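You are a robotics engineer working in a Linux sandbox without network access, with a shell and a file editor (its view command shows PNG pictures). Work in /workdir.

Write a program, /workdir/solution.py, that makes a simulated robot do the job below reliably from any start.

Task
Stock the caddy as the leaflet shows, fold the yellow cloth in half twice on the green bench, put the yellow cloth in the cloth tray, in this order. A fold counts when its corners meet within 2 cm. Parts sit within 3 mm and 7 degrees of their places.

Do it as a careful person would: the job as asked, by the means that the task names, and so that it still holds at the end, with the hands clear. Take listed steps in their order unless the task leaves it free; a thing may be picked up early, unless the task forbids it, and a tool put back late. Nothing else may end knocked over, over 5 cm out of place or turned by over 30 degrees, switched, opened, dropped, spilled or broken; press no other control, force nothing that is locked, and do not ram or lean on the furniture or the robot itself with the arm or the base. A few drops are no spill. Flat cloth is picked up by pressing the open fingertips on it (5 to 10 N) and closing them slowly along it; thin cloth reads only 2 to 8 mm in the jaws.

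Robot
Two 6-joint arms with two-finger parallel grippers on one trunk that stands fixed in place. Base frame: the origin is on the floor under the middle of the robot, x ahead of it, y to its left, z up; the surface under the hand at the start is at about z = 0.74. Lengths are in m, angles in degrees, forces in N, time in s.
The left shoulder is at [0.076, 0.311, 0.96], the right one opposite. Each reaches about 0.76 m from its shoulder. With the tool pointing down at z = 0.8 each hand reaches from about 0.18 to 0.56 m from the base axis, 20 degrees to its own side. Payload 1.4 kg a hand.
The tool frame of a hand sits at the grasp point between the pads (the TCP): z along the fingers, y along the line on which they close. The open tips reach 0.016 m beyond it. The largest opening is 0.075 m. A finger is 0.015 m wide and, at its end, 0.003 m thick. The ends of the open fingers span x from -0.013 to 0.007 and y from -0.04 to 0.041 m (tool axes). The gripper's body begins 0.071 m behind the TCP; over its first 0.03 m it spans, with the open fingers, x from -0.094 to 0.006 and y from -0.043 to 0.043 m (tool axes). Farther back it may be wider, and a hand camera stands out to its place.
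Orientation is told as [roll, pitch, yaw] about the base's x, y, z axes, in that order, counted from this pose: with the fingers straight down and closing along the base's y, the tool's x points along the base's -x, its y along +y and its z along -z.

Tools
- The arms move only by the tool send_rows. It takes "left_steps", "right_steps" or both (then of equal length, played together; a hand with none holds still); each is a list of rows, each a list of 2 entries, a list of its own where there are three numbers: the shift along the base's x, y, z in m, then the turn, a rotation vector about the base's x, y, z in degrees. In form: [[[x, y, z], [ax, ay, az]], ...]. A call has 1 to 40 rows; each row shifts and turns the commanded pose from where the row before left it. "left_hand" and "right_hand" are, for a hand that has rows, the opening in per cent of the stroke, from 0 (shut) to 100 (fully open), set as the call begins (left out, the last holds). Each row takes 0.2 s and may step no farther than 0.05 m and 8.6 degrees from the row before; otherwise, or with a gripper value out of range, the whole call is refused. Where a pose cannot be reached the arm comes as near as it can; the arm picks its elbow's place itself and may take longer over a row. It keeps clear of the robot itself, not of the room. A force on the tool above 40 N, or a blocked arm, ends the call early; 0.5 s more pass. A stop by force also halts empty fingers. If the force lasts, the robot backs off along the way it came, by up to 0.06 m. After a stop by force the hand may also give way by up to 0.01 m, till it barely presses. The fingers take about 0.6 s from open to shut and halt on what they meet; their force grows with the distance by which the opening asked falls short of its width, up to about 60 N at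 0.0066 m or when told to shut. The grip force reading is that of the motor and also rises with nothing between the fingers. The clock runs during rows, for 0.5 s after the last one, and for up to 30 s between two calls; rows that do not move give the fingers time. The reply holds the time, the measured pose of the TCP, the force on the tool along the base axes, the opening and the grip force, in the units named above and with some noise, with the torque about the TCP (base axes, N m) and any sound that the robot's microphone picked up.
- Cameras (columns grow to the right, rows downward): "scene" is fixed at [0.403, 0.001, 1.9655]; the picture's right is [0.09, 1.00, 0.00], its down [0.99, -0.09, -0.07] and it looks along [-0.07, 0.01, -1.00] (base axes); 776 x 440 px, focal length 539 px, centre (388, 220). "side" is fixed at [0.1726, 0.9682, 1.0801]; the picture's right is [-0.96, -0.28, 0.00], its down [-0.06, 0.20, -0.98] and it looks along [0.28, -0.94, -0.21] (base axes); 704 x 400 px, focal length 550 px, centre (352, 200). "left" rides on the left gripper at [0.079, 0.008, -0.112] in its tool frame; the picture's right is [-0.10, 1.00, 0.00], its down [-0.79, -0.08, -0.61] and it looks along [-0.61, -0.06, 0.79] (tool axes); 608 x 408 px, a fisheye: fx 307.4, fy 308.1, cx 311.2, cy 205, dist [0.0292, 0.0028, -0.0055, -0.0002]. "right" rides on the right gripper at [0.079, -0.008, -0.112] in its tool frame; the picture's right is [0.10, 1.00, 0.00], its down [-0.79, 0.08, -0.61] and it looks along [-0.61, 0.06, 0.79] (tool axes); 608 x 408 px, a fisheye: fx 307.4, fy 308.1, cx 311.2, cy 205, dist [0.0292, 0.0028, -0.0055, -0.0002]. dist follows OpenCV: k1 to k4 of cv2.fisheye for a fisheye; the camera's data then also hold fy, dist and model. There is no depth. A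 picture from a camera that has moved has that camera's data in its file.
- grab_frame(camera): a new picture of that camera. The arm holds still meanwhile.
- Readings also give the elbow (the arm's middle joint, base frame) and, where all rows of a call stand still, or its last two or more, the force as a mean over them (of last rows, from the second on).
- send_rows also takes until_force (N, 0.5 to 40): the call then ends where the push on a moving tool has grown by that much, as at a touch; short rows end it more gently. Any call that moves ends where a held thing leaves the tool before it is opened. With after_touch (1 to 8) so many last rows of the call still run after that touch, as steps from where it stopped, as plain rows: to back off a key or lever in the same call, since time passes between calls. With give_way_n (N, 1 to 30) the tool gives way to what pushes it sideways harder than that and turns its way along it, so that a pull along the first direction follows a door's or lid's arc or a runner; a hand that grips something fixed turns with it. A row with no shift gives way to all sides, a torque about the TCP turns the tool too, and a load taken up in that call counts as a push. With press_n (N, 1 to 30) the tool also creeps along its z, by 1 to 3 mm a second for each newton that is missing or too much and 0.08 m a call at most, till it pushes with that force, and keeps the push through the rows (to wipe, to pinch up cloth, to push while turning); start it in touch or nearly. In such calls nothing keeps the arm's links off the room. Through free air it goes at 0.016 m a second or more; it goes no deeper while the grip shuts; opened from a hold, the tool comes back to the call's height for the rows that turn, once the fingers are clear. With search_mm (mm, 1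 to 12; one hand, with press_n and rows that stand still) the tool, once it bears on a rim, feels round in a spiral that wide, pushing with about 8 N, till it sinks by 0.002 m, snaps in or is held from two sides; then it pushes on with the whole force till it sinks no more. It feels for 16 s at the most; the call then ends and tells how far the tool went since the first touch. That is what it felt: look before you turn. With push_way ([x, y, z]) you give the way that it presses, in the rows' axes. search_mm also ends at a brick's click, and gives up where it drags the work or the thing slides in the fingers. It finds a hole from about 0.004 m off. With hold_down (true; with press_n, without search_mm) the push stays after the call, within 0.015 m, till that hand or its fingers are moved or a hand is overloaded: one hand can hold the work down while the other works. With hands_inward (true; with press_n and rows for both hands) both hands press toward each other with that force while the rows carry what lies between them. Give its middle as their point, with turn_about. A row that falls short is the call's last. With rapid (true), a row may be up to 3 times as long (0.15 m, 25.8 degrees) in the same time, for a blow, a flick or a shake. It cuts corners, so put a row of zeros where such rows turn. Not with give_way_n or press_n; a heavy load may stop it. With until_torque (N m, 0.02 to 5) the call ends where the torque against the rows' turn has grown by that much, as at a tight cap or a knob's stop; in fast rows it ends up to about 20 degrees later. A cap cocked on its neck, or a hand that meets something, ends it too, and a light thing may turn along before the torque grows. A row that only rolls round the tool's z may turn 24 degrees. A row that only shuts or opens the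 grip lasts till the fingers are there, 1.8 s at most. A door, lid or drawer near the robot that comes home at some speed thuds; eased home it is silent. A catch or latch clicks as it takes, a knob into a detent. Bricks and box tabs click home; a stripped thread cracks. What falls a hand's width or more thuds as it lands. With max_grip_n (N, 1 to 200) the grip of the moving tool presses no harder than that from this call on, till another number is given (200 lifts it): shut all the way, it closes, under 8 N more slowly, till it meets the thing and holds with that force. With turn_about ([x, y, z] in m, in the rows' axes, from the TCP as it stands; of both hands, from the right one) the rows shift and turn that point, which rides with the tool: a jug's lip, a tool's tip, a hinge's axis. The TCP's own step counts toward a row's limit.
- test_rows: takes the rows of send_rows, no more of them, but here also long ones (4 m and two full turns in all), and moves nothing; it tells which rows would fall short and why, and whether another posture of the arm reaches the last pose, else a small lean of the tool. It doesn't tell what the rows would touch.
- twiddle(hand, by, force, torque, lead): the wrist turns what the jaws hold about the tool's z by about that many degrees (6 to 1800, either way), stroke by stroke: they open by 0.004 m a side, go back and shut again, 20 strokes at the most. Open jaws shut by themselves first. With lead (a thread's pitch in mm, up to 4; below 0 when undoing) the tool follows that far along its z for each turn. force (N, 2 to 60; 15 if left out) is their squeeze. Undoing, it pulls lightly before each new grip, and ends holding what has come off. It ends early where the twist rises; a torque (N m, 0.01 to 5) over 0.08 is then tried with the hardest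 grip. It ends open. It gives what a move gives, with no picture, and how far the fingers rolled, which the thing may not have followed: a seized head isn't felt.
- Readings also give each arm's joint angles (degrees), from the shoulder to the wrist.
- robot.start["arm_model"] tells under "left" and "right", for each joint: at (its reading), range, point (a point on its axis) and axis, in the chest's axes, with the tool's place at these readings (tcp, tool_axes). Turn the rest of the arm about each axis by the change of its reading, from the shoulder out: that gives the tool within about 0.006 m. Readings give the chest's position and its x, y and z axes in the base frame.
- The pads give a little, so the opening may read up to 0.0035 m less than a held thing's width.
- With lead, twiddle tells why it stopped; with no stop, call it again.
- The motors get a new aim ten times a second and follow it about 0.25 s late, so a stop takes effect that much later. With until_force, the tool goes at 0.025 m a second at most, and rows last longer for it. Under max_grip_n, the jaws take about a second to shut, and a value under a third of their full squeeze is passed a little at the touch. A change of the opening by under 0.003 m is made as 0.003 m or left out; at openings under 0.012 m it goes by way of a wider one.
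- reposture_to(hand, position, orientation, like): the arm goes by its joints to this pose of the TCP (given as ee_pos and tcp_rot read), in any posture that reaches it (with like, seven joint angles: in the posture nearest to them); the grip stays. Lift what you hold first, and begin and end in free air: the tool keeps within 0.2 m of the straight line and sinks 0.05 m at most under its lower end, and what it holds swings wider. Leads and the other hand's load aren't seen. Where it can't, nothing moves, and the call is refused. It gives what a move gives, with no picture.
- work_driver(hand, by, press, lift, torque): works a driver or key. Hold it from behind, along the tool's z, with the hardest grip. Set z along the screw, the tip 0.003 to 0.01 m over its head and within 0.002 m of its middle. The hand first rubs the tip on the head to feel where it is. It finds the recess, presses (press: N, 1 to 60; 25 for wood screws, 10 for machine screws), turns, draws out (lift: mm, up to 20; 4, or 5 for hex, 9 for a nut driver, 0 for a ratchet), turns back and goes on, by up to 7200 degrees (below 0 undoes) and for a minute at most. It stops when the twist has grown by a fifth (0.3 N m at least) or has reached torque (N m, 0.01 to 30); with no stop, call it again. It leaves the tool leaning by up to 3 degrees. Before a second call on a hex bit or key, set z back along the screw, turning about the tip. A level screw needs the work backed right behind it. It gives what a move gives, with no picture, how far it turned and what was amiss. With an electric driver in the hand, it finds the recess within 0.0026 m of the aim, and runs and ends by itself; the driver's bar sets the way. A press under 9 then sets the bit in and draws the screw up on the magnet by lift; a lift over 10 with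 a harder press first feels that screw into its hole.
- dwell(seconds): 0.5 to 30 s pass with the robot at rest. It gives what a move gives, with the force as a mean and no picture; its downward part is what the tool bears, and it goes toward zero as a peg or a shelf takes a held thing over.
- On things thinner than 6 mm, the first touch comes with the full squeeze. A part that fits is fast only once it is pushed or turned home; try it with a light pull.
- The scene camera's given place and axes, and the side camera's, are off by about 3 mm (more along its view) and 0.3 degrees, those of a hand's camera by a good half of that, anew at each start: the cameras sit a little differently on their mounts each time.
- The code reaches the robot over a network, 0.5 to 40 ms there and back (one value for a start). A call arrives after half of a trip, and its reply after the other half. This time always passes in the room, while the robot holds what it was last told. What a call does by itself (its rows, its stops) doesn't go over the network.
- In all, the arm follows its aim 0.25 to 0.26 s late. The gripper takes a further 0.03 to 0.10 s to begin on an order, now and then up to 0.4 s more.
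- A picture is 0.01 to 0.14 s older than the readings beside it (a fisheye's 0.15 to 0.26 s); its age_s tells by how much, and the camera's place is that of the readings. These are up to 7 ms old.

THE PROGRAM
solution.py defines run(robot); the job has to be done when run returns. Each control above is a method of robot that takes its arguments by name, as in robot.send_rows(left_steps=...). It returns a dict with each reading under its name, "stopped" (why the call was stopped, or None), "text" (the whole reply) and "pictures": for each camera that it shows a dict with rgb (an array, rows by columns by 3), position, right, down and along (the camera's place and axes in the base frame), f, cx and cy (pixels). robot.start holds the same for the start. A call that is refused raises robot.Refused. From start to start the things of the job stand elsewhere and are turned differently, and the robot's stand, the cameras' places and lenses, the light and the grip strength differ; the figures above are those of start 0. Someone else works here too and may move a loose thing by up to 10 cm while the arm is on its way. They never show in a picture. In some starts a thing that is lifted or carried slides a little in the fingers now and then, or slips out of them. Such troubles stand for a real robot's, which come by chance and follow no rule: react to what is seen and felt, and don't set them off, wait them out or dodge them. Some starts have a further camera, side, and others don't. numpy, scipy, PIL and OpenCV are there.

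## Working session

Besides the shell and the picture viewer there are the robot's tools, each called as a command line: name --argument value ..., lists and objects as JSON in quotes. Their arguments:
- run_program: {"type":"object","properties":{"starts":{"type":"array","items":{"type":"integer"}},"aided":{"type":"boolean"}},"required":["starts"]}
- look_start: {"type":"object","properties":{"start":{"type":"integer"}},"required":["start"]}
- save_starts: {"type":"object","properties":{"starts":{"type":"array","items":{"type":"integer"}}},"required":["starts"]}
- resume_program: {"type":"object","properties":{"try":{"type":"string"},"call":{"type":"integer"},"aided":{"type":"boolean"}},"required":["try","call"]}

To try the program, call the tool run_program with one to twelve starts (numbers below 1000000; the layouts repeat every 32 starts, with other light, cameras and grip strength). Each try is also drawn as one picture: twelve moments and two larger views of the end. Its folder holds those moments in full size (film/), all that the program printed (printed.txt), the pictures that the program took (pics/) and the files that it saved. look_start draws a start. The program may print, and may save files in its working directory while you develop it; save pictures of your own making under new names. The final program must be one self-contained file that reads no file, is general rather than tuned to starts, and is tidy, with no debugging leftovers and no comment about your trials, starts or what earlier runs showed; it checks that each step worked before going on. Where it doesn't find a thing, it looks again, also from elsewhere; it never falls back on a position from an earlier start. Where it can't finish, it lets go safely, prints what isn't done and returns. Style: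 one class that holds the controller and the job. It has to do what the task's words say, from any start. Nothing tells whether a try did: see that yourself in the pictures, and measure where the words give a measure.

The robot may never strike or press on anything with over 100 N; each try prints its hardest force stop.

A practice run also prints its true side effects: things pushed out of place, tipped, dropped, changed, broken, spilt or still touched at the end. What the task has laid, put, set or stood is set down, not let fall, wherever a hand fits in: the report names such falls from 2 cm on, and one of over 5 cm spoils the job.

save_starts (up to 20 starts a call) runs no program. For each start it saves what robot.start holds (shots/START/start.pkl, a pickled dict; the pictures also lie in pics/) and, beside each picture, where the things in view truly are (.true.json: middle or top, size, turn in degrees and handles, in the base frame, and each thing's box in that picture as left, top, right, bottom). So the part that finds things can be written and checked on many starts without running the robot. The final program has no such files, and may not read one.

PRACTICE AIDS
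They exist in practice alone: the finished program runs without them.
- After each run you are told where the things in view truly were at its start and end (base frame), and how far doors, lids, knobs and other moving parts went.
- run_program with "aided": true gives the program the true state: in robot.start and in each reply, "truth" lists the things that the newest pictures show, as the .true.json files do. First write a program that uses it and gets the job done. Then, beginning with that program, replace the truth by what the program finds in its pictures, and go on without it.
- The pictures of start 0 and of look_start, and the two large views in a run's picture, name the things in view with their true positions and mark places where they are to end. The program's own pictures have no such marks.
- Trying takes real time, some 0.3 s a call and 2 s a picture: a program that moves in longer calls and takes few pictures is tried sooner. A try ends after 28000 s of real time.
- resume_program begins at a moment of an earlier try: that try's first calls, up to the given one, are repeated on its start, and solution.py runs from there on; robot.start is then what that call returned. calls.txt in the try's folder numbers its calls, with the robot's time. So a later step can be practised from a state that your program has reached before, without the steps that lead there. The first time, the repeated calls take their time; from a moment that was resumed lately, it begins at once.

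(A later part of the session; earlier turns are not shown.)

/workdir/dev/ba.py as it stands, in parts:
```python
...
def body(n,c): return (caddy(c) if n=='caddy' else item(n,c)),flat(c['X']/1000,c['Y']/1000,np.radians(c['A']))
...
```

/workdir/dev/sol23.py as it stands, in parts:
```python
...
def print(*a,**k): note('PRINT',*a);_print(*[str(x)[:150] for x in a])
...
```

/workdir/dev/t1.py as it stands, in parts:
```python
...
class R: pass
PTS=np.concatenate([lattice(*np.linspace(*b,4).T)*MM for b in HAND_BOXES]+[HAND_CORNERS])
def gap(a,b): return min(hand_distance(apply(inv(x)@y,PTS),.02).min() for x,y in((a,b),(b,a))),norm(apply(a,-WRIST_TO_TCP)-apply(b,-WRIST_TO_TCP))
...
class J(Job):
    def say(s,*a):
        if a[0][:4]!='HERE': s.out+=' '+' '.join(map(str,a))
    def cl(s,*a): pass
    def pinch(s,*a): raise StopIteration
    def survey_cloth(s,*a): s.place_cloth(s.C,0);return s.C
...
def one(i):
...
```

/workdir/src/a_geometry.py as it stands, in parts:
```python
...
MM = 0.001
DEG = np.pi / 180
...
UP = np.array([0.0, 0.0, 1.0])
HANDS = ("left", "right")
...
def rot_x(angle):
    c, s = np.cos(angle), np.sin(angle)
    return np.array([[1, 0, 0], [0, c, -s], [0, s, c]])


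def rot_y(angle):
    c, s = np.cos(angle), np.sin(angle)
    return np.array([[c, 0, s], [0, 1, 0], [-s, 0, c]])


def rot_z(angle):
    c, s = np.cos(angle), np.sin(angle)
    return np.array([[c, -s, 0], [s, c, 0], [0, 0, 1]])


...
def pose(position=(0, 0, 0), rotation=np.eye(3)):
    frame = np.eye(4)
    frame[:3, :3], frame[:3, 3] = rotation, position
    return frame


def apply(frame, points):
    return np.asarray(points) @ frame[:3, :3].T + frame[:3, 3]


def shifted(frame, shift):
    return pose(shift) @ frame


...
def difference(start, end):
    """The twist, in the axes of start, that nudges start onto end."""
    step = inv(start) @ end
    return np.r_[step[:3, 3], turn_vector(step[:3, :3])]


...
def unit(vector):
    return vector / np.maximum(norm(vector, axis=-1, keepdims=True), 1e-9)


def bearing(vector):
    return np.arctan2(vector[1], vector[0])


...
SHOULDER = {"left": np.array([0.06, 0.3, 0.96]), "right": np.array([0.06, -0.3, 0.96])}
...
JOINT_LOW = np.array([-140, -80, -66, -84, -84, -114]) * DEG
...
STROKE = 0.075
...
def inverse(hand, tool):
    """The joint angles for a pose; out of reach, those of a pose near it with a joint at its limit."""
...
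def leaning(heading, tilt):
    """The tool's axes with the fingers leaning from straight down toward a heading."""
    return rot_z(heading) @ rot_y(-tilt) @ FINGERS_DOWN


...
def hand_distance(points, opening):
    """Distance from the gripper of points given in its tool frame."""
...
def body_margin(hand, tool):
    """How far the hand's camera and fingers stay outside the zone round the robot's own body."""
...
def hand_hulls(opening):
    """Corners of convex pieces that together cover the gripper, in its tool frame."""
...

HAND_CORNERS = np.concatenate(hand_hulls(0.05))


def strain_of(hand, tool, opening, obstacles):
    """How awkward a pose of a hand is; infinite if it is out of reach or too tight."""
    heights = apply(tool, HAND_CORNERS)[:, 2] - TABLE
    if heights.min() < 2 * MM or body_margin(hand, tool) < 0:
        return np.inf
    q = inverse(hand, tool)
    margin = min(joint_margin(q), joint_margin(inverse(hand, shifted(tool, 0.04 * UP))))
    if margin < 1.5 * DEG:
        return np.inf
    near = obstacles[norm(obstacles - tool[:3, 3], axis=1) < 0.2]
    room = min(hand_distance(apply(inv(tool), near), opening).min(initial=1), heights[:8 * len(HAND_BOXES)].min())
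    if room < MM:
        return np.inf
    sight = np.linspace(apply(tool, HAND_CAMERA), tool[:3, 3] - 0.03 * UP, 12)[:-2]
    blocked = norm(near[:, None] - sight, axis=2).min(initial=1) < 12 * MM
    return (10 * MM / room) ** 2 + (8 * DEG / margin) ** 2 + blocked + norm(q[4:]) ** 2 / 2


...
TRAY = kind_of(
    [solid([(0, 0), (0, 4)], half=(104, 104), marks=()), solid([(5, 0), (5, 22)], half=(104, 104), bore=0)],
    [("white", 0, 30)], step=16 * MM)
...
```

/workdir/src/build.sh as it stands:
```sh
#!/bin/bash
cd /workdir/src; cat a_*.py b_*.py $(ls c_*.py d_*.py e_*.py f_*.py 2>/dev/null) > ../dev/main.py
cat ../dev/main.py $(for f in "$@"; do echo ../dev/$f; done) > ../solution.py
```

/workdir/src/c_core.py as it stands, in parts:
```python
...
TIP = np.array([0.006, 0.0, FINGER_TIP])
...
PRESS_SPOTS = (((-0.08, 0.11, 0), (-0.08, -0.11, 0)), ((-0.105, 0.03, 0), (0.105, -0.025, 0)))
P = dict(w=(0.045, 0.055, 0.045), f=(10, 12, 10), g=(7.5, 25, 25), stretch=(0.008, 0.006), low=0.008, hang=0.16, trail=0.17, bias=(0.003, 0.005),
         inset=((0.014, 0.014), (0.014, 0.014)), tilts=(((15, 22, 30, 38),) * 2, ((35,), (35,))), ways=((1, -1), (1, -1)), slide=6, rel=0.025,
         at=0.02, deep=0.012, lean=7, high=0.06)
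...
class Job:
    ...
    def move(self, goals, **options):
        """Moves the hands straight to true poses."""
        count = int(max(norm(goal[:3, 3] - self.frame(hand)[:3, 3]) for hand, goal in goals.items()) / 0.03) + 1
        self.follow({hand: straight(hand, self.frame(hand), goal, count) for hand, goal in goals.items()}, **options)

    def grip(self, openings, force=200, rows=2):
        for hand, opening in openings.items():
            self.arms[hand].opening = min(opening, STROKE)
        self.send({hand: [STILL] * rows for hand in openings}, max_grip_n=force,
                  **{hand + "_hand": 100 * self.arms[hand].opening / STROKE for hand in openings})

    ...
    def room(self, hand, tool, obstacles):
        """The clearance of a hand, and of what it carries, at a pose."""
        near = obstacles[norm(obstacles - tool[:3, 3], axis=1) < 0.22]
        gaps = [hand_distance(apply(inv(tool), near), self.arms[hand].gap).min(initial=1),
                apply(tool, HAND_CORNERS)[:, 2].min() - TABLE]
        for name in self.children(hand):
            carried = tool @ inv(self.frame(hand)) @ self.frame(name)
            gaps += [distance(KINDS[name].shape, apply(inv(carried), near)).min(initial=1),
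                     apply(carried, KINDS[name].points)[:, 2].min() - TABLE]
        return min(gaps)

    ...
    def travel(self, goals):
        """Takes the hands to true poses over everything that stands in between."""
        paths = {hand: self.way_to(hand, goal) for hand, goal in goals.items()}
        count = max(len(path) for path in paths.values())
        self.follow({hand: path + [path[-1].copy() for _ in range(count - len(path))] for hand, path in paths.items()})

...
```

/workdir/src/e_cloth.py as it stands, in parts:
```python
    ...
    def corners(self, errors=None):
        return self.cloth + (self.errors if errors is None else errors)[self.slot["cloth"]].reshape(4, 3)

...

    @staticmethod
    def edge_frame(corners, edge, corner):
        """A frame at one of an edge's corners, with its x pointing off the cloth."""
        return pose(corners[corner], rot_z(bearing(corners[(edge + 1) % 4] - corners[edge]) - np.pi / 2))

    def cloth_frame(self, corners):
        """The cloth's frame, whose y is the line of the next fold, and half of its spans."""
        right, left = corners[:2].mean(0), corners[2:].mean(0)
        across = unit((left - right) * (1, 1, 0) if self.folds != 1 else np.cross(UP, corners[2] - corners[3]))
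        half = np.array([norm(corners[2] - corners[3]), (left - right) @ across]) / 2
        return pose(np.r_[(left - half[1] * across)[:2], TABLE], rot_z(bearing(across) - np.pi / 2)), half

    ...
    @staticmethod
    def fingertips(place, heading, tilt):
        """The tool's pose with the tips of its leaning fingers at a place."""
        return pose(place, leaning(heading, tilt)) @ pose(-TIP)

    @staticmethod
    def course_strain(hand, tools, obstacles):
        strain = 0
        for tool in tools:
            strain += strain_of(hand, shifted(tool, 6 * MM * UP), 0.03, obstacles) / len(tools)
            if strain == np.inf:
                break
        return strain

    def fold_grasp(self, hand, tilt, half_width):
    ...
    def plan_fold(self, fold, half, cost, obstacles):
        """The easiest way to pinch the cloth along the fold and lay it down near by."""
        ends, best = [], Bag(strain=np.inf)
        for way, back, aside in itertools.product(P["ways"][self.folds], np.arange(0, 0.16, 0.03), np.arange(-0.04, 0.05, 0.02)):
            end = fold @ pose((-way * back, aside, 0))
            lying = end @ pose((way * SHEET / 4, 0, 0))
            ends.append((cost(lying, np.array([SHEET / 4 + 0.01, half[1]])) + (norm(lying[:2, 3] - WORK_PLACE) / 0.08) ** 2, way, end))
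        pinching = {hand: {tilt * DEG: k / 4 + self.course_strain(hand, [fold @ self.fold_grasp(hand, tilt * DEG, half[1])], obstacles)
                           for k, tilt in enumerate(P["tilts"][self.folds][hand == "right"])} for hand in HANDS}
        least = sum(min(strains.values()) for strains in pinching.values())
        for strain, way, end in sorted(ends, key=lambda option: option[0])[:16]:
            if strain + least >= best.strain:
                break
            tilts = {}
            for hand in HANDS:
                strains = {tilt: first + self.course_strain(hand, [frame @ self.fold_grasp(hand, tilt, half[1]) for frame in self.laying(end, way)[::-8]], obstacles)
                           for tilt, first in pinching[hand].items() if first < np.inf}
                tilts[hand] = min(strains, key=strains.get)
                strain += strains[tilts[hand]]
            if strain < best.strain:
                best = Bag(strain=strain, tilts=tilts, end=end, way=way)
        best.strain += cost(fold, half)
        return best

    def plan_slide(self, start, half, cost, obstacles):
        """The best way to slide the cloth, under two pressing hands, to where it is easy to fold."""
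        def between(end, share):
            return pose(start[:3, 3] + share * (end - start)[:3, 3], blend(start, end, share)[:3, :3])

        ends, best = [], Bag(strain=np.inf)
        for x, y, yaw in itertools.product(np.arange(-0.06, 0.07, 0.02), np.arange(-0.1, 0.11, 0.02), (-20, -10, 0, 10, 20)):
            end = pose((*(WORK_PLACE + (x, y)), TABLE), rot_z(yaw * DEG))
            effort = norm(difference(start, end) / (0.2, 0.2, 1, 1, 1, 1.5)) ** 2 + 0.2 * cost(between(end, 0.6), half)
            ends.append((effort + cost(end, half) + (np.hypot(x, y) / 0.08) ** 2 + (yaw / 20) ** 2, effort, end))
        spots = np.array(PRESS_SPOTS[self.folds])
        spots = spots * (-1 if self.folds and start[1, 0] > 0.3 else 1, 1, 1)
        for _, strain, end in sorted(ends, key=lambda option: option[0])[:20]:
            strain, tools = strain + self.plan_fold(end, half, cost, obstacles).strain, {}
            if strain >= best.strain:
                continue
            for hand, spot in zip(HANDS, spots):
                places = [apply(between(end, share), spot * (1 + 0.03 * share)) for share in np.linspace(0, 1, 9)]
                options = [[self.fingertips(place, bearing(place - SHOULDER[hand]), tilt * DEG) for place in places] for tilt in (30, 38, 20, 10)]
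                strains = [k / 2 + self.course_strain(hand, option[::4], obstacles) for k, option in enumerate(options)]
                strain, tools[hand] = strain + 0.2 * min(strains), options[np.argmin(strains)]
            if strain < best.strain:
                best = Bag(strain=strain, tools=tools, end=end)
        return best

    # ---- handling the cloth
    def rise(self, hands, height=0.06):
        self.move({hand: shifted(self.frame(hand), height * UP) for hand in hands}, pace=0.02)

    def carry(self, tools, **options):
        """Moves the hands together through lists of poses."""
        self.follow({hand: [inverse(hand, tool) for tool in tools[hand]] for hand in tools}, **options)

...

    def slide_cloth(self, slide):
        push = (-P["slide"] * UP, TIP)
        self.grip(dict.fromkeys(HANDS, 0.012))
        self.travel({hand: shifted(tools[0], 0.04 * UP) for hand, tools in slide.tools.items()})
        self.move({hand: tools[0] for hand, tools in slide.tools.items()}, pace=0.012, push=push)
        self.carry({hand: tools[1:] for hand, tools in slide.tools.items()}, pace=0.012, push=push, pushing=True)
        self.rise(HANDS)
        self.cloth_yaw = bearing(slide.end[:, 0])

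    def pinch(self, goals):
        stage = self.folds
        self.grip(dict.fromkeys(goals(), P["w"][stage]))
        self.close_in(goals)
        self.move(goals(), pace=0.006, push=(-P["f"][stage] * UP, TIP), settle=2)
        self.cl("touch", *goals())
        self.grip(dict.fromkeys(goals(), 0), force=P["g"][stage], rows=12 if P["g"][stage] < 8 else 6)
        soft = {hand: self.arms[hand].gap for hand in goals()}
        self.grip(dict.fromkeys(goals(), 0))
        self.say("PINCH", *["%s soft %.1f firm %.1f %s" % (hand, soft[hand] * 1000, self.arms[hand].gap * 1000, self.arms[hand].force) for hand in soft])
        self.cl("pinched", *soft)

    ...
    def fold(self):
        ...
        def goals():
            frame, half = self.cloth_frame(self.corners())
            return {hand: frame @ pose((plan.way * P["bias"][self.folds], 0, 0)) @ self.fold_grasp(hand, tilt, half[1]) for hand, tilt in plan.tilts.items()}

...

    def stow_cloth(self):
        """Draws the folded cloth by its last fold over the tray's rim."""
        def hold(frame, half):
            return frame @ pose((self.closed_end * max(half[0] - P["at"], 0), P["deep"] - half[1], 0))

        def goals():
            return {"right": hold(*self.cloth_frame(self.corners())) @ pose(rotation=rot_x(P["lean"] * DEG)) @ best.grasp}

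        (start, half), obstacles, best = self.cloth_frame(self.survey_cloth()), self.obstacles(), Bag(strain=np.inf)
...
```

View /workdir/v/a.png

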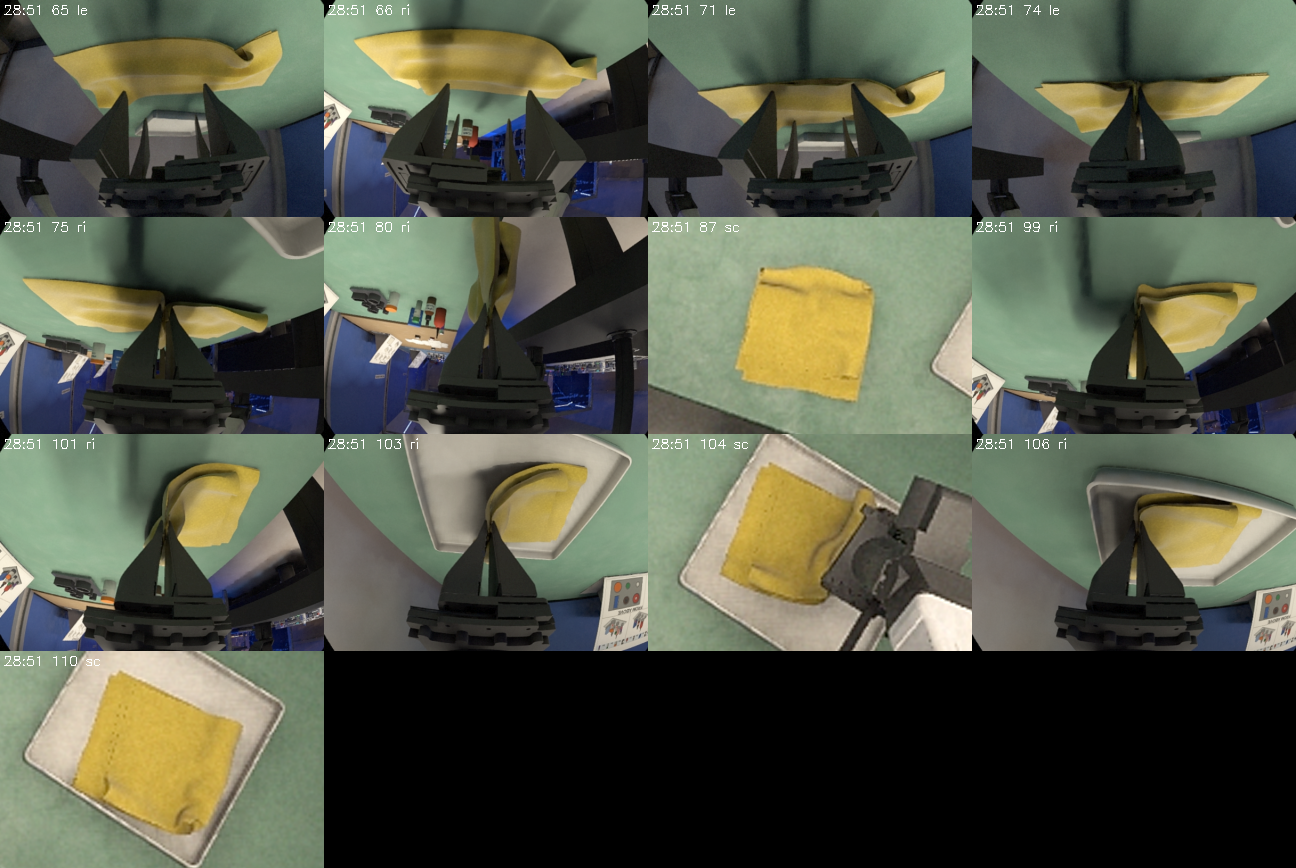

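```bash
cd /workdir/src; cp e_cloth.py ../dev/e_cloth_28.txt; python - <<'E'
import re
s=open('e_cloth.py').read()
def rep(a,b):
    global s
    assert s.count(a)==1,(a,s.count(a));s=s.replace(a,b)
rep('''    def fingertips(place, heading, tilt):
        """The tool's pose with the tips of its leaning fingers at a place."""
        return pose(place, leaning(heading, tilt)) @ pose(-TIP)
''','''    def fingertips(place, heading, tilt, roll=0.0):
        """The tool's pose with the tips of its leaning fingers at a place."""
        return pose(place, leaning(heading, tilt) @ rot_z(-roll)) @ pose(-TIP)
''')
rep('''        strain = 0
        for tool in tools:
            strain += strain_of(hand, shifted(tool, 6 * MM * UP), 0.03, obstacles) / len(tools)
            if strain == np.inf:
                break
        return strain
''','''        """The mean strain of poses near the bench. To press there, an arm must be neither stretched nor close to the body."""
        strain = 0
        for tool in tools:
            spare = body_margin(hand, tool) - 0.012, inverse(hand, tool)[2] - JOINT_LOW[2]
            if min(spare) <= 0 or strain == np.inf:
                return np.inf
            strain += strain_of(hand, shifted(tool, 6 * MM * UP), 0.03, obstacles) + (0.01 / spare[0]) ** 2 + (14 * DEG / spare[1]) ** 2
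        return strain / len(tools)
''')
rep('''    @staticmethod
    def laying(end, way):
        """The fold's poses from hanging to lying at end, with the cloth trailing toward way times its x."""
        return [end @ pose((way * P["trail"] * share, 0, P["low"] + (P["hang"] - P["low"]) * share)) for share in np.linspace(1, 0, 9)]
''','''    def laying(self, end, way):
        """The fold's poses from hanging to lying at end, with the cloth trailing toward way times its x."""
        drag, roll = P["drag"][self.folds], P["roll"][self.folds] * DEG
        return [end @ pose((way * (P["trail"] * share + drag), 0, P["low"] + (P["hang"] - P["low"]) * share), rot_y(-way * roll * (1 - share)))
                for share in np.linspace(1, 0, 8)] + [end @ pose(P["low"] * UP, rot_y(-way * roll))]
''')
rep('''            for hand, spot in zip(HANDS, spots):
                places = [apply(between(end, share), spot * (1 + 0.03 * share)) for share in np.linspace(0, 1, 9)]
                options = [[self.fingertips(place, bearing(place - SHOULDER[hand]), tilt * DEG) for place in places] for tilt in (30, 38, 20, 10)]
                strains = [k / 2 + self.course_strain(hand, option[::4], obstacles) for k, option in enumerate(options)]
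                strain, tools[hand] = strain + 0.2 * min(strains), options[np.argmin(strains)]
            if strain < best.strain:
                best = Bag(strain=strain, tools=tools, end=end)
        return best
''','''            shares, options = np.linspace(0, 1, 9), {hand: [] for hand in HANDS}
            for hand, spot in zip(HANDS, spots):
                places = [apply(between(end, share), spot * (1 + 0.03 * share)) for share in shares]
                headings = np.array([bearing(place - SHOULDER[hand]) for place in places])
                rolls = difference(start, end)[5] * shares - headings
                for tilt, offset in itertools.product((10, 20, 30, 38), (0, -35, 35)):
                    tools = [self.fingertips(place, heading, tilt * DEG, roll - rolls[[0, -1]].mean() + offset * DEG)
                             for place, heading, roll in zip(places, headings, rolls)]
                    options[hand].append((self.course_strain(hand, tools[::4], obstacles), tools))
                options[hand] = sorted(options[hand], key=lambda option: option[0])[:4]
            for (first, left), (second, right) in itertools.product(*options.values()):
                total = strain + 0.3 * (first + second)
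                if total < best.strain:
                    total += (0.03 / max(min(map(hands_apart, left[::2], right[::2])) - 0.015, 1e-4)) ** 2
                if total < best.strain:
                    best = Bag(strain=total, tools={"left": left, "right": right}, end=end)
        return best
''')
rep('''            strain, tools = strain + self.plan_fold(end, half, cost, obstacles).strain, {}
''','''            strain += self.plan_fold(end, half, cost, obstacles).strain
''')
rep('''        self.grip(dict.fromkeys(HANDS, 0.012))
        self.travel({hand: shifted(tools[0], 0.04 * UP) for hand, tools in slide.tools.items()})
        self.move({hand: tools[0] for hand, tools in slide.tools.items()}, pace=0.012, push=push)
''','''        self.grip(dict.fromkeys(HANDS, 0))
        self.travel({hand: shifted(tools[0], 0.04 * UP) for hand, tools in slide.tools.items()})
        self.press({hand: tools[0] for hand, tools in slide.tools.items()}, push)
''')
rep('''    def slide_cloth(self, slide):
''','''    def press(self, goals, push):
        """Lowers the fingertips onto the cloth, and only then bears down on it."""
        self.carry({hand: [shifted(tool, 4 * MM * UP), tool, tool] for hand, tool in goals.items()}, pace=0.008, push=push, settle=2)

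    def slide_cloth(self, slide):
''')
rep('''        self.move(goals(), pace=0.006, push=(-P["f"][stage] * UP, TIP), settle=2)
''','''        self.press(goals(), (-P["f"][stage] * UP, TIP))
''')
rep('frame @ pose((plan.way * P["bias"][self.folds], 0, 0)) @ self.fold_grasp','frame @ self.fold_grasp')
i=s.index('    def stow_cloth')
s=s[:i]+'''    def towing(self, start, end, hold, approach):
        """Poses of the point hold, given in the cloth's frame, by which it tows the cloth from start to end."""
        ahead, tray = unit(hold), inv(self.frame("tray"))
        first, last = (apply(frame, -0.025 * ahead) for frame in (start, end))
        knots = np.array([first, first + 0.015 * start[:3, :3] @ ahead, last - approach * end[:3, :3] @ ahead, last])
        t = np.linspace(0, 1, 200)[:, None] ** 2
        track = np.c_[(1 - t) ** 3, 3 * t * (1 - t) ** 2, 3 * t ** 2 * (1 - t), t ** 3] @ knots
        headings = np.unwrap(bearing((np.c_[(1 - t) ** 2, 2 * t * (1 - t), t ** 2] @ np.diff(knots, axis=0)).T))
        places = track + (norm(hold) + 0.025) * np.c_[np.cos(headings), np.sin(headings), 0 * headings]
        gone = np.r_[0, np.cumsum(norm(np.diff(places, axis=0), axis=1))]
        outside = np.maximum(abs(apply(tray, places)[:, :2]).max(1) - TRAY.half[0], 0)
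        heights = np.minimum(np.interp(outside, (0.06, 0.12), (P["high"], 0.015)), 0.012 + 1.2 * (gone[-1] - gone))
        picks = np.searchsorted(gone, np.linspace(0, gone[-1] - 1e-6, 19))
        return [pose(places[k] + heights[k] * UP, rot_z(headings[k] - bearing(ahead))) for k in picks], gone[-1], abs(np.diff(headings)).sum()

    def plan_stowing(self, start, half):
        obstacles, options, best = self.obstacles(), [], Bag(strain=np.inf)
        for at, quarter, askew, approach in itertools.product(P["at"], range(4), (0, -12, 12), (0.1, 0.2, 0.3)):
            hold = np.array([self.closed_end * max(half[0] - at, 0), P["deep"] - half[1], 0])
            end = self.frame("tray") @ pose(rotation=rot_z(quarter * np.pi / 2 + askew * DEG))
            path, length, turning = self.towing(start, end @ pose(0.008 * unit(hold)), hold, approach)
            options.append((turning ** 2 + length / 0.15 + (askew / 10) ** 2 + 0.1 / approach, hold, path, (at, quarter, askew, approach, round(turning / DEG))))
        for effort, hold, path, info in sorted(options, key=lambda option: option[0]):
            for heading, tilt in itertools.product((0, np.pi), (0, 10, 20, 30, 40)):
                grasp, strain = self.fingertips((0, 0, 0), heading, tilt * DEG), effort + (tilt / 35) ** 2
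                if strain < best.strain:
                    strain += self.course_strain("right", [start @ pose(hold) @ grasp], obstacles)
                if strain < best.strain:
                    strain += self.course_strain("right", [frame @ grasp for frame in path[:0:-3]], obstacles)
                if strain < best.strain:
                    best = Bag(strain=strain, grasp=grasp, hold=hold, path=path, info=(*info, round(heading), tilt))
        if best.strain == np.inf:
            raise RuntimeError("there is no way to the tray")
        self.say("PLAN3 %.1f" % best.strain, best.info)
        return best

    def stow_cloth(self):
        """Tows the folded cloth by its last fold over the tray's rim."""
        def goals():
            frame, now = self.cloth_frame(self.corners())
            return {"right": frame @ pose(plan.hold * np.r_[now / half, 0], rot_x(P["lean"] * DEG)) @ plan.grasp}

        start, half = self.cloth_frame(self.survey_cloth())
        self.cl("FOLD2")
        plan = self.plan_stowing(start, half)
        self.pinch(goals)
        tools = [frame @ plan.grasp for frame in plan.path]
        self.carry({"right": tools[:7]}, pace=0.015)
        self.cl("turned", "right")
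        self.carry({"right": tools[7:15]}, pace=0.015)
        self.cl("over", "right")
        self.carry({"right": tools[15:]}, pace=0.015)
        self.cl("laid", "right")
        self.grip({"right": 0.03}, rows=3)
        self.rise(["right"], 0.06)
'''
open('e_cloth.py','w').write(s)
s=open('c_core.py').read()
i=s.index('P = dict(');j=s.index('STILL =')
s=s[:i]+'''P = dict(w=(0.045, 0.055, 0.045), f=(10, 12, 10), g=(25, 25, 25), stretch=(0.008, 0.006), low=0.008, hang=0.16, trail=0.17, drag=(0, 0), roll=(0, 0),
         inset=((0.014, 0.014), (0.014, 0.014)), tilts=(((15, 22, 30, 38),) * 2, ((35,), (35,))), ways=((1, -1), (1, -1)), slide=6, rel=0.025,
         at=(0.02,), deep=0.012, lean=7, high=0.05)
'''+s[j:]
open('c_core.py','w').write(s)
s=open('a_geometry.py').read()
rep('''def strain_of(hand''','''def hands_apart(first, second):
    """The gap between two grippers at these poses."""
    return min(hand_distance(apply(inv(a) @ b, HAND_CORNERS), 0.02).min() for a, b in ((first, second), (second, first)))


def strain_of(hand''')
open('a_geometry.py','w').write(s)
E
./build.sh; cd ../dev; (python t1.py "range(0,32,2)" > /tmp/a.txt & python t1.py "range(1,32,2)" >/tmp/b.txt; wait); sort -n /tmp/a.txt /tmp/b.txt
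```

```text
0 e185 P 6.0 -1 [475 -84] [15, 15] there is no room to fold the cloth 2s
1 e235 P 3.8 -1 [481 13] [15, 15] S 4.8 [420  0] 10 gap [ 55 188] P 3.3 -1 [483 -9] [35, 35] P3 9.4 (0.0, 3, 0, 0.1, 95, 0, 30) 2s
2 e235 S 5.9 [420 60] -10 gap [ 90 259] P 5.3 -1 [446 35] [15, 15] S 4.7 [420 20] 10 gap [ 55 190] P 3.3 -1 [486 -9] [35, 35] P3 6.2 (0.0, 3, 0, 0.2, 84, 0, 10) 5s
3 e285 S 4.1 [440 60] 0 gap [ 93 265] P 3.8 -1 [470 20] [15, 15] there is no room to fold the cloth 4s
4 e185 P 3.4 -1 [487 -14] [15, 15] there is no room to fold the cloth 1s
5 e285 S 4.0 [ 440 -100] 0 gap [102 269] P 3.4 -1 [470 -60] [15, 15] there is no room to fold the cloth 4s
6 e235 S 3.9 [420 -80] 0 gap [ 96 263] P 3.3 -1 [480 -60] [15, 15] S 6.2 [400 -40] 10 gap [ 50 187] P 3.3 -1 [459 -30] [35, 35] P3 8.1 (0.0, 0, 0, 0.1, 80, 0, 0) 5s
7 e235 P 3.5 -1 [491 -14] [15, 15] S 5.0 [420  0] 10 gap [ 50 186] P 3.3 -1 [483 -9] [35, 35] P3 6.9 (0.0, 3, 0, 0.2, 89, 0, 10) 2s
8 e185 P 3.8 -1 [485 -93] [15, 15] there is no room to fold the cloth 1s
9 e235 P 3.6 -1 [490  1] [15, 15] S 4.8 [420 20] 10 gap [ 54 187] P 3.3 -1 [486 -9] [35, 35] P3 8.1 (0.0, 3, 0, 0.2, 108, 0, 10) 2s
10 e335 S 5.1 [480 -60] 0 gap [ 93 259] P 4.5 -1 [510 -40] [15, 15] there is no room to fold the cloth 4s
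11 e185 S 3.9 [400 -20] 0 gap [ 64 213] P 3.1 -1 [490 -40] [15, 15] S 6.0 [400 -20] 10 gap [ 50 187] P 3.5 -1 [496 -44] [35, 35] P3 7.4 (0.0, 3, 0, 0.2, 93, 0, 10) 5s
12 e235 S 3.7 [440 -20] 0 gap [ 92 279] P 3.2 -1 [470 -40] [15, 15] S 4.9 [420  0] 10 gap [ 50 185] P 3.2 -1 [483 -9] [35, 35] P3 8.3 (0.0, 3, 0, 0.2, 106, 0, 10) 5s
13 e185 P 4.3 -1 [ 471 -102] [15, 15] there is no room to fold the cloth 2s
14 e235 P 3.2 -1 [464 -54] [15, 15] S 5.9 [400 -20] 10 gap [ 49 185] P 3.3 -1 [463 -29] [35, 35] P3 8.9 (0.0, 3, 0, 0.2, 93, 0, 20) 2s
15 e235 S 3.6 [440 -60] 0 gap [ 88 257] P 3.2 -1 [470 -40] [15, 15] S 5.8 [400 -20] 10 gap [ 49 186] P 3.2 -1 [492 -24] [35, 35] P3 7.8 (0.0, 3, 0, 0.3, 66, 0, 30) 5s
16 e235 P 5.3 -1 [490 -99] [15, 15] there is no room to fold the cloth 2s
17 e235 S 4.8 [ 400 -100] 0 gap [ 59 248] P 3.8 -1 [490 -80] [15, 15] there is no room to fold the cloth 4s
18 e235 P 3.9 -1 [512 -4] [15, 15] S 5.0 [420  0] 10 gap [ 51 187] P 3.3 -1 [483 -9] [35, 35] P3 6.7 (0.0, 3, 0, 0.2, 84, 0, 10) 1s
19 e335 S 5.0 [480 20] 0 gap [ 92 271] P 4.5 -1 [510 -20] [15, 15] there is no room to fold the cloth 3s
20 e285 P 3.3 -1 [474 -37] [15, 15] there is no room to fold the cloth 1s
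21 e335 P 4.0 -1 [517 -20] [15, 15] there is no room to fold the cloth 1s
22 e235 S 3.6 [400 -60] 0 gap [133 256] P 3.1 -1 [460 -40] [15, 15] S 5.9 [400 -20] 10 gap [ 49 185] P 3.3 -1 [463 -29] [35, 35] P3 8.0 (0.0, 0, 0, 0.1, 81, 0, 0) 5s
23 e285 P 3.8 -1 [471 -64] [15, 15] there is no room to fold the cloth 1s
24 e285 S 4.0 [480  0] 10 gap [ 97 276] P 3.6 -1 [480  0] [15, 15] there is no room to fold the cloth 4s
25 e185 P 4.8 -1 [482 20] [15, 15] S 4.8 [420  0] 10 gap [ 55 192] P 3.3 -1 [486 -29] [35, 35] P3 6.3 (0.0, 3, 0, 0.2, 86, 0, 10) 2s
26 e235 P 4.0 -1 [485 -54] [15, 15] there is no room to fold the cloth 1s
27 e185 P 8.3 -1 [ 470 -149] [15, 15] there is no room to fold the cloth 3s
28 e235 S 4.8 [ 440 -120] 0 gap [104 274] P 4.6 -1 [ 500 -100] [15, 15] there is no room to fold the cloth 4s
29 e235 P 3.3 -1 [479 -14] [15, 15] there is no room to fold the cloth 1s
30 e235 P 3.4 -1 [483 -29] [15, 15] there is no room to fold the cloth 1s
31 e185 P 4.6 -1 [476 69] [15, 15] S 5.1 [420 40] 10 gap [ 54 185] P 3.4 -1 [486 11] [35, 35] P3 5.8 (0.0, 3, 0, 0.2, 73, 0, 10) 1s
```

```bash
cd /workdir/dev; ls -lt *.txt; grep -n -A22 "def slide\|def drag\|def shift_cloth\|def turn_cloth" e_cloth_mid.txt e_cloth_flip.txt | cut -c1-200 | head -90
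```

```text
-rw-r--r-- 1 agent agent 16539 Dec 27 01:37 e_cloth_28.txt
-rw-r--r-- 1 agent agent  1901 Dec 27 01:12 t1_flip.txt
-rw-r--r-- 1 agent agent 15751 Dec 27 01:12 e_cloth_flip.txt
-rw-r--r-- 1 agent agent 16144 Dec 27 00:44 e_cloth_23.txt
-rw-r--r-- 1 agent agent   174 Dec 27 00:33 queue.txt
-rw-r--r-- 1 agent agent 16273 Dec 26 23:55 e_cloth_21.txt
-rw-r--r-- 1 agent agent 11949 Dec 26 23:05 e_cloth_z.txt
-rw-r--r-- 1 agent agent 15266 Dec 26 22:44 e_cloth_mid.txt
-rw-r--r-- 1 agent agent 14980 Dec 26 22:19 e_cloth_old.txt
e_cloth_mid.txt:127:    def slide_cloth(self, slide):
e_cloth_mid.txt-128-        self.grip({slide.hand: 0.07})
e_cloth_mid.txt-129-        self.travel({slide.hand: shifted(slide.tools[0], 0.03 * UP)})
e_cloth_mid.txt-130-        self.press({slide.hand: slide.tools[0]}, P["ft"])
e_cloth_mid.txt-131-        self.follow({slide.hand: [inverse(slide.hand, tool) for tool in slide.tools[1:]]}, pace=0.012,
e_cloth_mid.txt-132-                    push=(-P["ft"] * UP, TIP), pushing=True)
e_cloth_mid.txt-133-        self.rise([slide.hand])
e_cloth_mid.txt-134-
e_cloth_mid.txt-135-    def pinch_fold(self, plan, corners):
e_cloth_mid.txt-136-        """Pinches the cloth at both ends of the fold. Each hand aims by the corners of the part next to it.
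e_cloth_mid.txt-137-
e_cloth_mid.txt-138-        On closing, both ends of that part must come in alike.
e_cloth_mid.txt-139-        """
e_cloth_mid.txt-140-        def goal(hand):
e_cloth_mid.txt-141-            right, left = self.fold_ends(parts[hand])
e_cloth_mid.txt-142-            along = (norm(left - right) / 2 - P["inset"][plan.stage]) * (1 if hand == "left" else -1)
e_cloth_mid.txt-143-            grasp = plan.grasps[hand]
e_cloth_mid.txt-144-            return self.fold_frame(right, left) @ pose((plan.way * P["bias"][plan.stage], along, 0) - apply(grasp, TIP)) @ grasp
e_cloth_mid.txt-145-
e_cloth_mid.txt-146-        def ends(hand, corners):
e_cloth_mid.txt-147-            corners = self.sight_cloth(hand, corners)
e_cloth_mid.txt-148-            return abs(apply(inv(self.frame(hand)), (corners[[1, 3]] + corners[[2, 0]]) / 2)[:, 1])
e_cloth_mid.txt-149-
```

```bash
cd /workdir/dev; cat > t2.py <<'E'
import sys;i=int(sys.argv[1]);sys.argv[1:]=['[]']
exec(open('t1.py').read())
f=J.course_strain;n=[0]
def g(hand,tools,ob):
    r=f(hand,tools,ob)
    if len(tools)==3 and n[0]<24:
        n[0]+=1;print(hand,'%.1f'%r,*['| %s bm %d st %.1f q %s'%(t[:2,3]*1000,1000*body_margin(hand,t),strain_of(hand,shifted(t,.006*UP),.03,ob),inverse(hand,t)[2:]/DEG) for t in tools])
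    return r
J.course_strain=staticmethod(g)
print(one(i))
E
python t2.py 4
```

```text
left inf | [367.  65.] bm 80 st 0.3 q [ 16.  25.  -1. -45.] | [454.  68.] bm 178 st 0.1 q [-13.  39.   0.   4.] | [520.   5.] bm 298 st inf q [-66.  65.   1.  46.]
left inf | [367.  61.] bm 84 st 0.1 q [ 12.  27.  -0. -13.] | [451.  66.] bm 213 st 0.3 q [-9. 37.  1. 36.] | [516.   5.] bm 341 st inf q [-38.  51.   1.  80.]
left inf | [365.  68.] bm 101 st inf q [ 24.  20.  -1. -78.] | [455.  72.] bm 165 st 0.2 q [-11.  38.  -1. -27.] | [523.   6.] bm 258 st inf q [-66.  65.   0.  14.]
left inf | [365.  67.] bm 64 st inf q [ 29.   8.  -2. -44.] | [451.  70.] bm 162 st 0.0 q [ 4. 21.  0.  4.] | [517.   6.] bm 282 st inf q [-27.  35.   1.  46.]
left inf | [364.  63.] bm 70 st 0.1 q [ 26.  10.  -1. -13.] | [448.  67.] bm 196 st inf q [ 7. 18.  1. 36.] | [514.   7.] bm 323 st inf q [-15.  28.   2.  80.]
left inf | [363.  70.] bm 84 st inf q [ 36.   3.  -3. -77.] | [452.  73.] bm 148 st inf q [  6.  19.  -1. -27.] | [520.   8.] bm 243 st 0.1 q [-36.  40.   0.  14.]
left inf | [363.  68.] bm 51 st inf q [ 41. -11.  -3. -44.] | [449.  71.] bm 149 st 0.0 q [18.  2.  0.  4.] | [515.   8.] bm 267 st inf q [-8. 14.  2. 46.]
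left inf | [362.  65.] bm 58 st inf q [ 38.  -7.  -1. -13.] | [446.  69.] bm 182 st inf q [21. -0.  2. 36.] | [512.   8.] bm 306 st inf q [ 1.  7.  3. 80.]
left inf | [361.  71.] bm 69 st inf q [ 47. -16.  -5. -77.] | [450.  74.] bm 135 st inf q [ 20.   1.  -2. -27.] | [518.   9.] bm 230 st inf q [-13.  17.   1.  14.]
left inf | [361.  70.] bm 42 st inf q [ 49. -26.  -5. -45.] | [447.  72.] bm 142 st 0.1 q [ 28. -13.   0.   4.] | [513.   9.] bm 258 st inf q [ 4. -3.  3. 47.]
left inf | [360.  66.] bm 50 st inf q [ 47. -23.  -1. -13.] | [444.  70.] bm 173 st inf q [ 31. -16.   3.  36.] | [510.   9.] bm 294 st inf q [11. -9.  4. 80.]
left inf | [360.  72.] bm 57 st inf q [ 54. -33.  -6. -77.] | [448.  76.] bm 126 st inf q [ 30. -15.  -2. -27.] | [516.  11.] bm 222 st inf q [ 0.  1.  1. 14.]
right inf | [ 469. -123.] bm 240 st inf q [ -2.  33.  -1. -51.] | [ 386. -138.] bm 107 st 0.0 q [19. 24. -0. -4.] | [322. -88.] bm 36 st inf q [32. 18.  1. 49.]
right inf | [ 472. -124.] bm 202 st 0.1 q [ -9.  37.  -0. -19.] | [ 387. -141.] bm 96 st 0.1 q [21. 23.  1. 26.] | [320. -91.] bm 59 st inf q [39. 13.  2. 82.]
right inf | [ 465. -123.] bm 283 st inf q [  8.  28.  -1. -84.] | [ 383. -135.] bm 140 st 0.2 q [ 22.  22.  -1. -35.] | [321. -84.] bm 37 st 0.1 q [27. 20.  1. 18.]
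right inf | [ 466. -124.] bm 222 st inf q [ 13.  15.  -2. -50.] | [ 383. -139.] bm 90 st 0.0 q [32.  7. -0. -4.] | [319. -89.] bm 21 st inf q [43.  1.  3. 49.]
right inf | [ 469. -125.] bm 185 st 0.1 q [  8.  19.  -1. -19.] | [ 384. -142.] bm 79 st inf q [33.  6.  1. 26.] | [318. -92.] bm 43 st inf q [50. -4.  4. 81.]
right inf | [ 463. -124.] bm 264 st inf q [ 21.  10.  -3. -84.] | [ 381. -137.] bm 123 st inf q [ 35.   6.  -2. -35.] | [319. -86.] bm 23 st 0.1 q [39.  4.  1. 18.]
right inf | [ 463. -125.] bm 206 st inf q [ 26.  -4.  -3. -51.] | [ 381. -140.] bm 77 st 0.1 q [ 44. -10.  -0.  -4.] | [317. -91.] bm 7 st inf q [ 54. -17.   4.  48.]
right inf | [ 466. -127.] bm 171 st inf q [ 22.   0.  -1. -19.] | [ 382. -144.] bm 65 st inf q [ 45. -11.   2.  26.] | [316. -94.] bm 27 st inf q [ 60. -24.   6.  81.]
right inf | [ 460. -125.] bm 245 st inf q [ 33. -10.  -4. -84.] | [ 378. -138.] bm 108 st inf q [ 46. -12.  -3. -35.] | [317. -88.] bm 11 st inf q [ 51. -14.   2.  18.]
right inf | [ 462. -126.] bm 196 st inf q [ 35. -19.  -4. -51.] | [ 379. -141.] bm 69 st 0.1 q [ 53. -26.  -1.  -4.] | [316. -93.] bm 0 st inf q [ 62. -34.   6.  48.]
right inf | [ 464. -127.] bm 163 st inf q [ 31. -15.  -2. -19.] | [ 380. -145.] bm 57 st inf q [ 54. -27.   3.  26.] | [314. -95.] bm 16 st inf q [ 67. -43.   8.  81.]
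right inf | [ 459. -126.] bm 231 st inf q [ 40. -26.  -5. -84.] | [ 376. -139.] bm 99 st inf q [ 54. -28.  -4. -35.] | [315. -89.] bm 4 st inf q [ 59. -29.   2.  18.]
4 e185 PLAN 3.4 -1 [487. -14.] [15, 15] there is no room to fold the cloth
```

```bash
cd /workdir/src; python - <<'E'
def rep(a,b):
    global s
    assert s.count(a)==1,(a,s.count(a));s=s.replace(a,b)
s=open('a_geometry.py').read()
rep('''HAND_CORNERS = np.concatenate(hand_hulls(0.05))
''','''SHUT_HAND, OPEN_HAND = (np.concatenate(hand_hulls(opening)) for opening in (0, STROKE))


def hand_corners(opening):
    return SHUT_HAND + opening / STROKE * (OPEN_HAND - SHUT_HAND)
''')
rep('apply(inv(a) @ b, HAND_CORNERS), 0.02)','apply(inv(a) @ b, SHUT_HAND), 0)')
rep('heights = apply(tool, HAND_CORNERS)','heights = apply(tool, hand_corners(opening))')
open('a_geometry.py','w').write(s)
s=open('c_core.py').read()
rep('apply(tool, HAND_CORNERS)[:, 2]','apply(tool, hand_corners(self.arms[hand].gap))[:, 2]')
open('c_core.py','w').write(s)
s=open('e_cloth.py').read()
rep('def course_strain(hand, tools, obstacles):','def course_strain(hand, tools, obstacles, opening=0.04):')
rep('6 * MM * UP), 0.03, obstacles)','8 * MM * UP), opening, obstacles)')
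rep('self.course_strain(hand, tools[::4], obstacles)','self.course_strain(hand, tools[::4], obstacles, 0)')
open('e_cloth.py','w').write(s)
E
./build.sh; cd ../dev; sed -i 's/\[HAND_CORNERS\]/[SHUT_HAND]/' t1.py; cat > t1.sh <<'E'
(python t1.py "range(0,32,2)" "${1:-{\}}" > /tmp/a.txt & python t1.py "range(1,32,2)" "${1:-{\}}" >/tmp/b.txt; wait); sort -n /tmp/a.txt /tmp/b.txt | sed 's/\[15, 15\]//;s/\[35, 35\]//;s/, /,/g;s/  */ /g'
E
chmod +x t1.sh; ./t1.sh
```

```text
0 e185 S 3.6 [400 -80] 0 gap [ 97 256] P 3.3 -1 [460 -40] S 4.7 [400 -60] 10 gap [114 227] P 3.4 -1 [456 -30] P3 6.2 (0.0,0,0,0.2,61,0,0) 4s
1 e235 P 3.8 -1 [481 13] S 4.4 [420 0] 10 gap [119 249] P 3.3 -1 [483 -9] P3 9.4 (0.0,3,0,0.1,95,0,30) 1s
2 e235 S 5.9 [420 60] -10 gap [ 67 236] P 5.3 -1 [446 35] S 4.5 [420 20] 10 gap [ 80 208] P 3.3 -1 [486 -9] P3 6.2 (0.0,3,0,0.2,84,0,10) 4s
3 e285 S 4.1 [440 60] 0 gap [ 98 265] P 3.8 -1 [470 20] S 4.8 [480 0] 10 gap [106 276] P 3.4 -1 [483 -20] P3 8.6 (0.0,3,0,0.1,88,0,30) 3s
4 e185 P 3.4 -1 [487 -14] S 4.9 [420 0] 10 gap [124 247] P 3.2 -1 [483 -9] P3 7.7 (0.0,3,0,0.2,86,0,20) 1s
5 e285 S 4.0 [ 440 -100] 0 gap [106 269] P 3.4 -1 [470 -60] S 4.9 [480 -60] 10 gap [107 275] P 3.5 -1 [473 -21] P3 10.1 (0.0,3,0,0.3,79,0,40) 3s
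6 e235 S 3.9 [420 -80] 0 gap [100 263] P 3.3 -1 [480 -60] S 4.6 [400 -40] 10 gap [113 225] P 3.3 -1 [459 -30] P3 8.1 (0.0,0,0,0.1,80,0,0) 4s
7 e235 P 3.5 -1 [491 -14] S 4.6 [420 0] 10 gap [122 249] P 3.3 -1 [483 -9] P3 6.9 (0.0,3,0,0.2,89,0,10) 2s
8 e185 P 3.8 -1 [485 -93] S 4.6 [400 -60] 0 gap [104 213] P 3.1 -1 [490 -40] P3 6.5 (0.0,3,0,0.3,75,0,10) 2s
9 e235 P 3.6 -1 [490 1] S 4.6 [440 20] 10 gap [117 246] P 3.3 -1 [476 -14] P3 8.0 (0.0,3,0,0.2,108,0,0) 2s
10 e335 S 5.1 [480 -60] 0 gap [ 97 259] P 4.5 -1 [510 -40] S 10.4 [480 -20] 0 gap [100 255] P 4.4 -1 [510 -40] P3 10.3 (0.0,3,12,0.2,72,0,40) 3s
11 e185 S 4.8 [400 -40] -10 gap [ 44 204] P 3.5 -1 [459 -50] S 4.5 [400 -20] 10 gap [105 221] P 3.4 -1 [463 -29] P3 7.4 (0.0,3,0,0.2,93,0,10) 5s
12 e235 S 3.6 [440 -20] 0 gap [ 94 279] P 3.2 -1 [470 -40] S 4.5 [420 0] 10 gap [122 248] P 3.2 -1 [483 -9] P3 8.2 (0.0,3,0,0.2,106,0,10) 5s
13 e185 P 4.3 -1 [ 471 -102] S 4.6 [400 -60] 10 gap [116 228] P 3.3 -1 [485 -25] P3 10.1 (0.0,3,0,0.2,116,0,0) 2s
14 e235 P 3.2 -1 [464 -54] S 4.6 [400 -40] 10 gap [112 224] P 3.4 -1 [459 -30] P3 8.9 (0.0,3,0,0.2,93,0,20) 2s
15 e235 S 3.6 [440 -60] 0 gap [ 92 257] P 3.2 -1 [470 -40] S 4.5 [400 -40] 10 gap [112 224] P 3.2 -1 [489 -24] P3 7.8 (0.0,3,0,0.3,66,0,30) 5s
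16 e235 P 5.3 -1 [490 -99] S 5.1 [400 -80] 10 gap [114 231] P 3.6 -1 [452 -30] there is no way to the tray 1s
17 e235 S 4.3 [ 400 -100] 0 gap [112 277] P 3.8 -1 [490 -80] S 5.4 [400 -80] 10 gap [ 78 208] P 3.9 -1 [452 -30] P3 7.9 (0.0,3,0,0.2,95,0,10) 4s
18 e235 P 3.9 -1 [512 -4] S 4.6 [420 0] 10 gap [123 250] P 3.3 -1 [483 -9] P3 6.7 (0.0,3,0,0.2,84,0,10) 1s
19 e335 S 5.0 [480 20] 0 gap [ 95 271] P 4.5 -1 [510 -20] S 10.5 [480 -20] 0 gap [100 256] P 4.4 -1 [510 -40] P3 6.4 (0.0,0,-12,0.2,34,0,10) 3s
20 e285 P 3.3 -1 [474 -37] S 4.9 [480 0] 10 gap [105 266] P 3.4 -1 [483 -20] P3 6.4 (0.0,3,0,0.2,64,0,10) 1s
21 e335 P 4.0 -1 [517 -20] S 9.9 [480 -20] 0 gap [100 256] P 4.4 -1 [510 -40] P3 7.0 (0.0,0,-12,0.2,35,0,20) 1s
22 e235 S 3.6 [440 -80] 0 gap [ 91 256] P 3.3 -1 [470 -40] S 4.6 [400 -60] 10 gap [114 227] P 3.4 -1 [456 -30] P3 7.9 (0.0,0,0,0.1,79,0,0) 5s
23 e285 P 3.8 -1 [471 -64] S 5.0 [480 -40] 10 gap [103 271] P 3.5 -1 [477 -20] P3 8.6 (0.0,0,0,0.1,84,0,0) 2s
24 e285 S 4.0 [480 0] 10 gap [ 95 267] P 3.6 -1 [480 0] S 5.0 [460 -20] 10 gap [ 91 253] P 3.4 -1 [490 -15] P3 6.9 (0.0,3,0,0.2,88,0,10) 4s
25 e185 P 4.7 -1 [482 20] S 4.4 [400 0] 10 gap [ 82 211] P 3.2 -1 [496 -24] P3 6.3 (0.0,3,0,0.2,86,0,10) 2s
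26 e235 P 4.0 -1 [485 -54] S 5.4 [400 -80] 0 gap [103 211] P 3.6 1 [310 -40] there is no way to the tray 2s
27 e185 P 8.3 -1 [ 470 -149] S 7.2 [ 400 -120] 0 gap [ 63 211] P 4.4 1 [310 -80] there is no way to the tray 3s
28 e235 S 4.8 [ 440 -120] 0 gap [109 274] P 4.6 -1 [ 500 -100] S 5.6 [ 400 -100] 0 gap [ 66 192] P 3.8 1 [310 -60] there is no way to the tray 3s
29 e235 P 3.3 -1 [479 -14] S 4.7 [420 0] 10 gap [123 248] P 3.2 -1 [483 -9] P3 7.5 (0.0,3,0,0.2,79,0,20) 1s
30 e235 P 3.4 -1 [483 -29] S 4.7 [420 -20] 10 gap [126 251] P 3.3 -1 [479 -10] P3 12.8 (0.0,3,12,0.1,99,0,40) 2s
31 e185 P 4.6 -1 [476 69] S 4.9 [420 40] 10 gap [ 90 233] P 3.4 -1 [486 11] P3 5.8 (0.0,3,0,0.2,73,0,10) 1s
```

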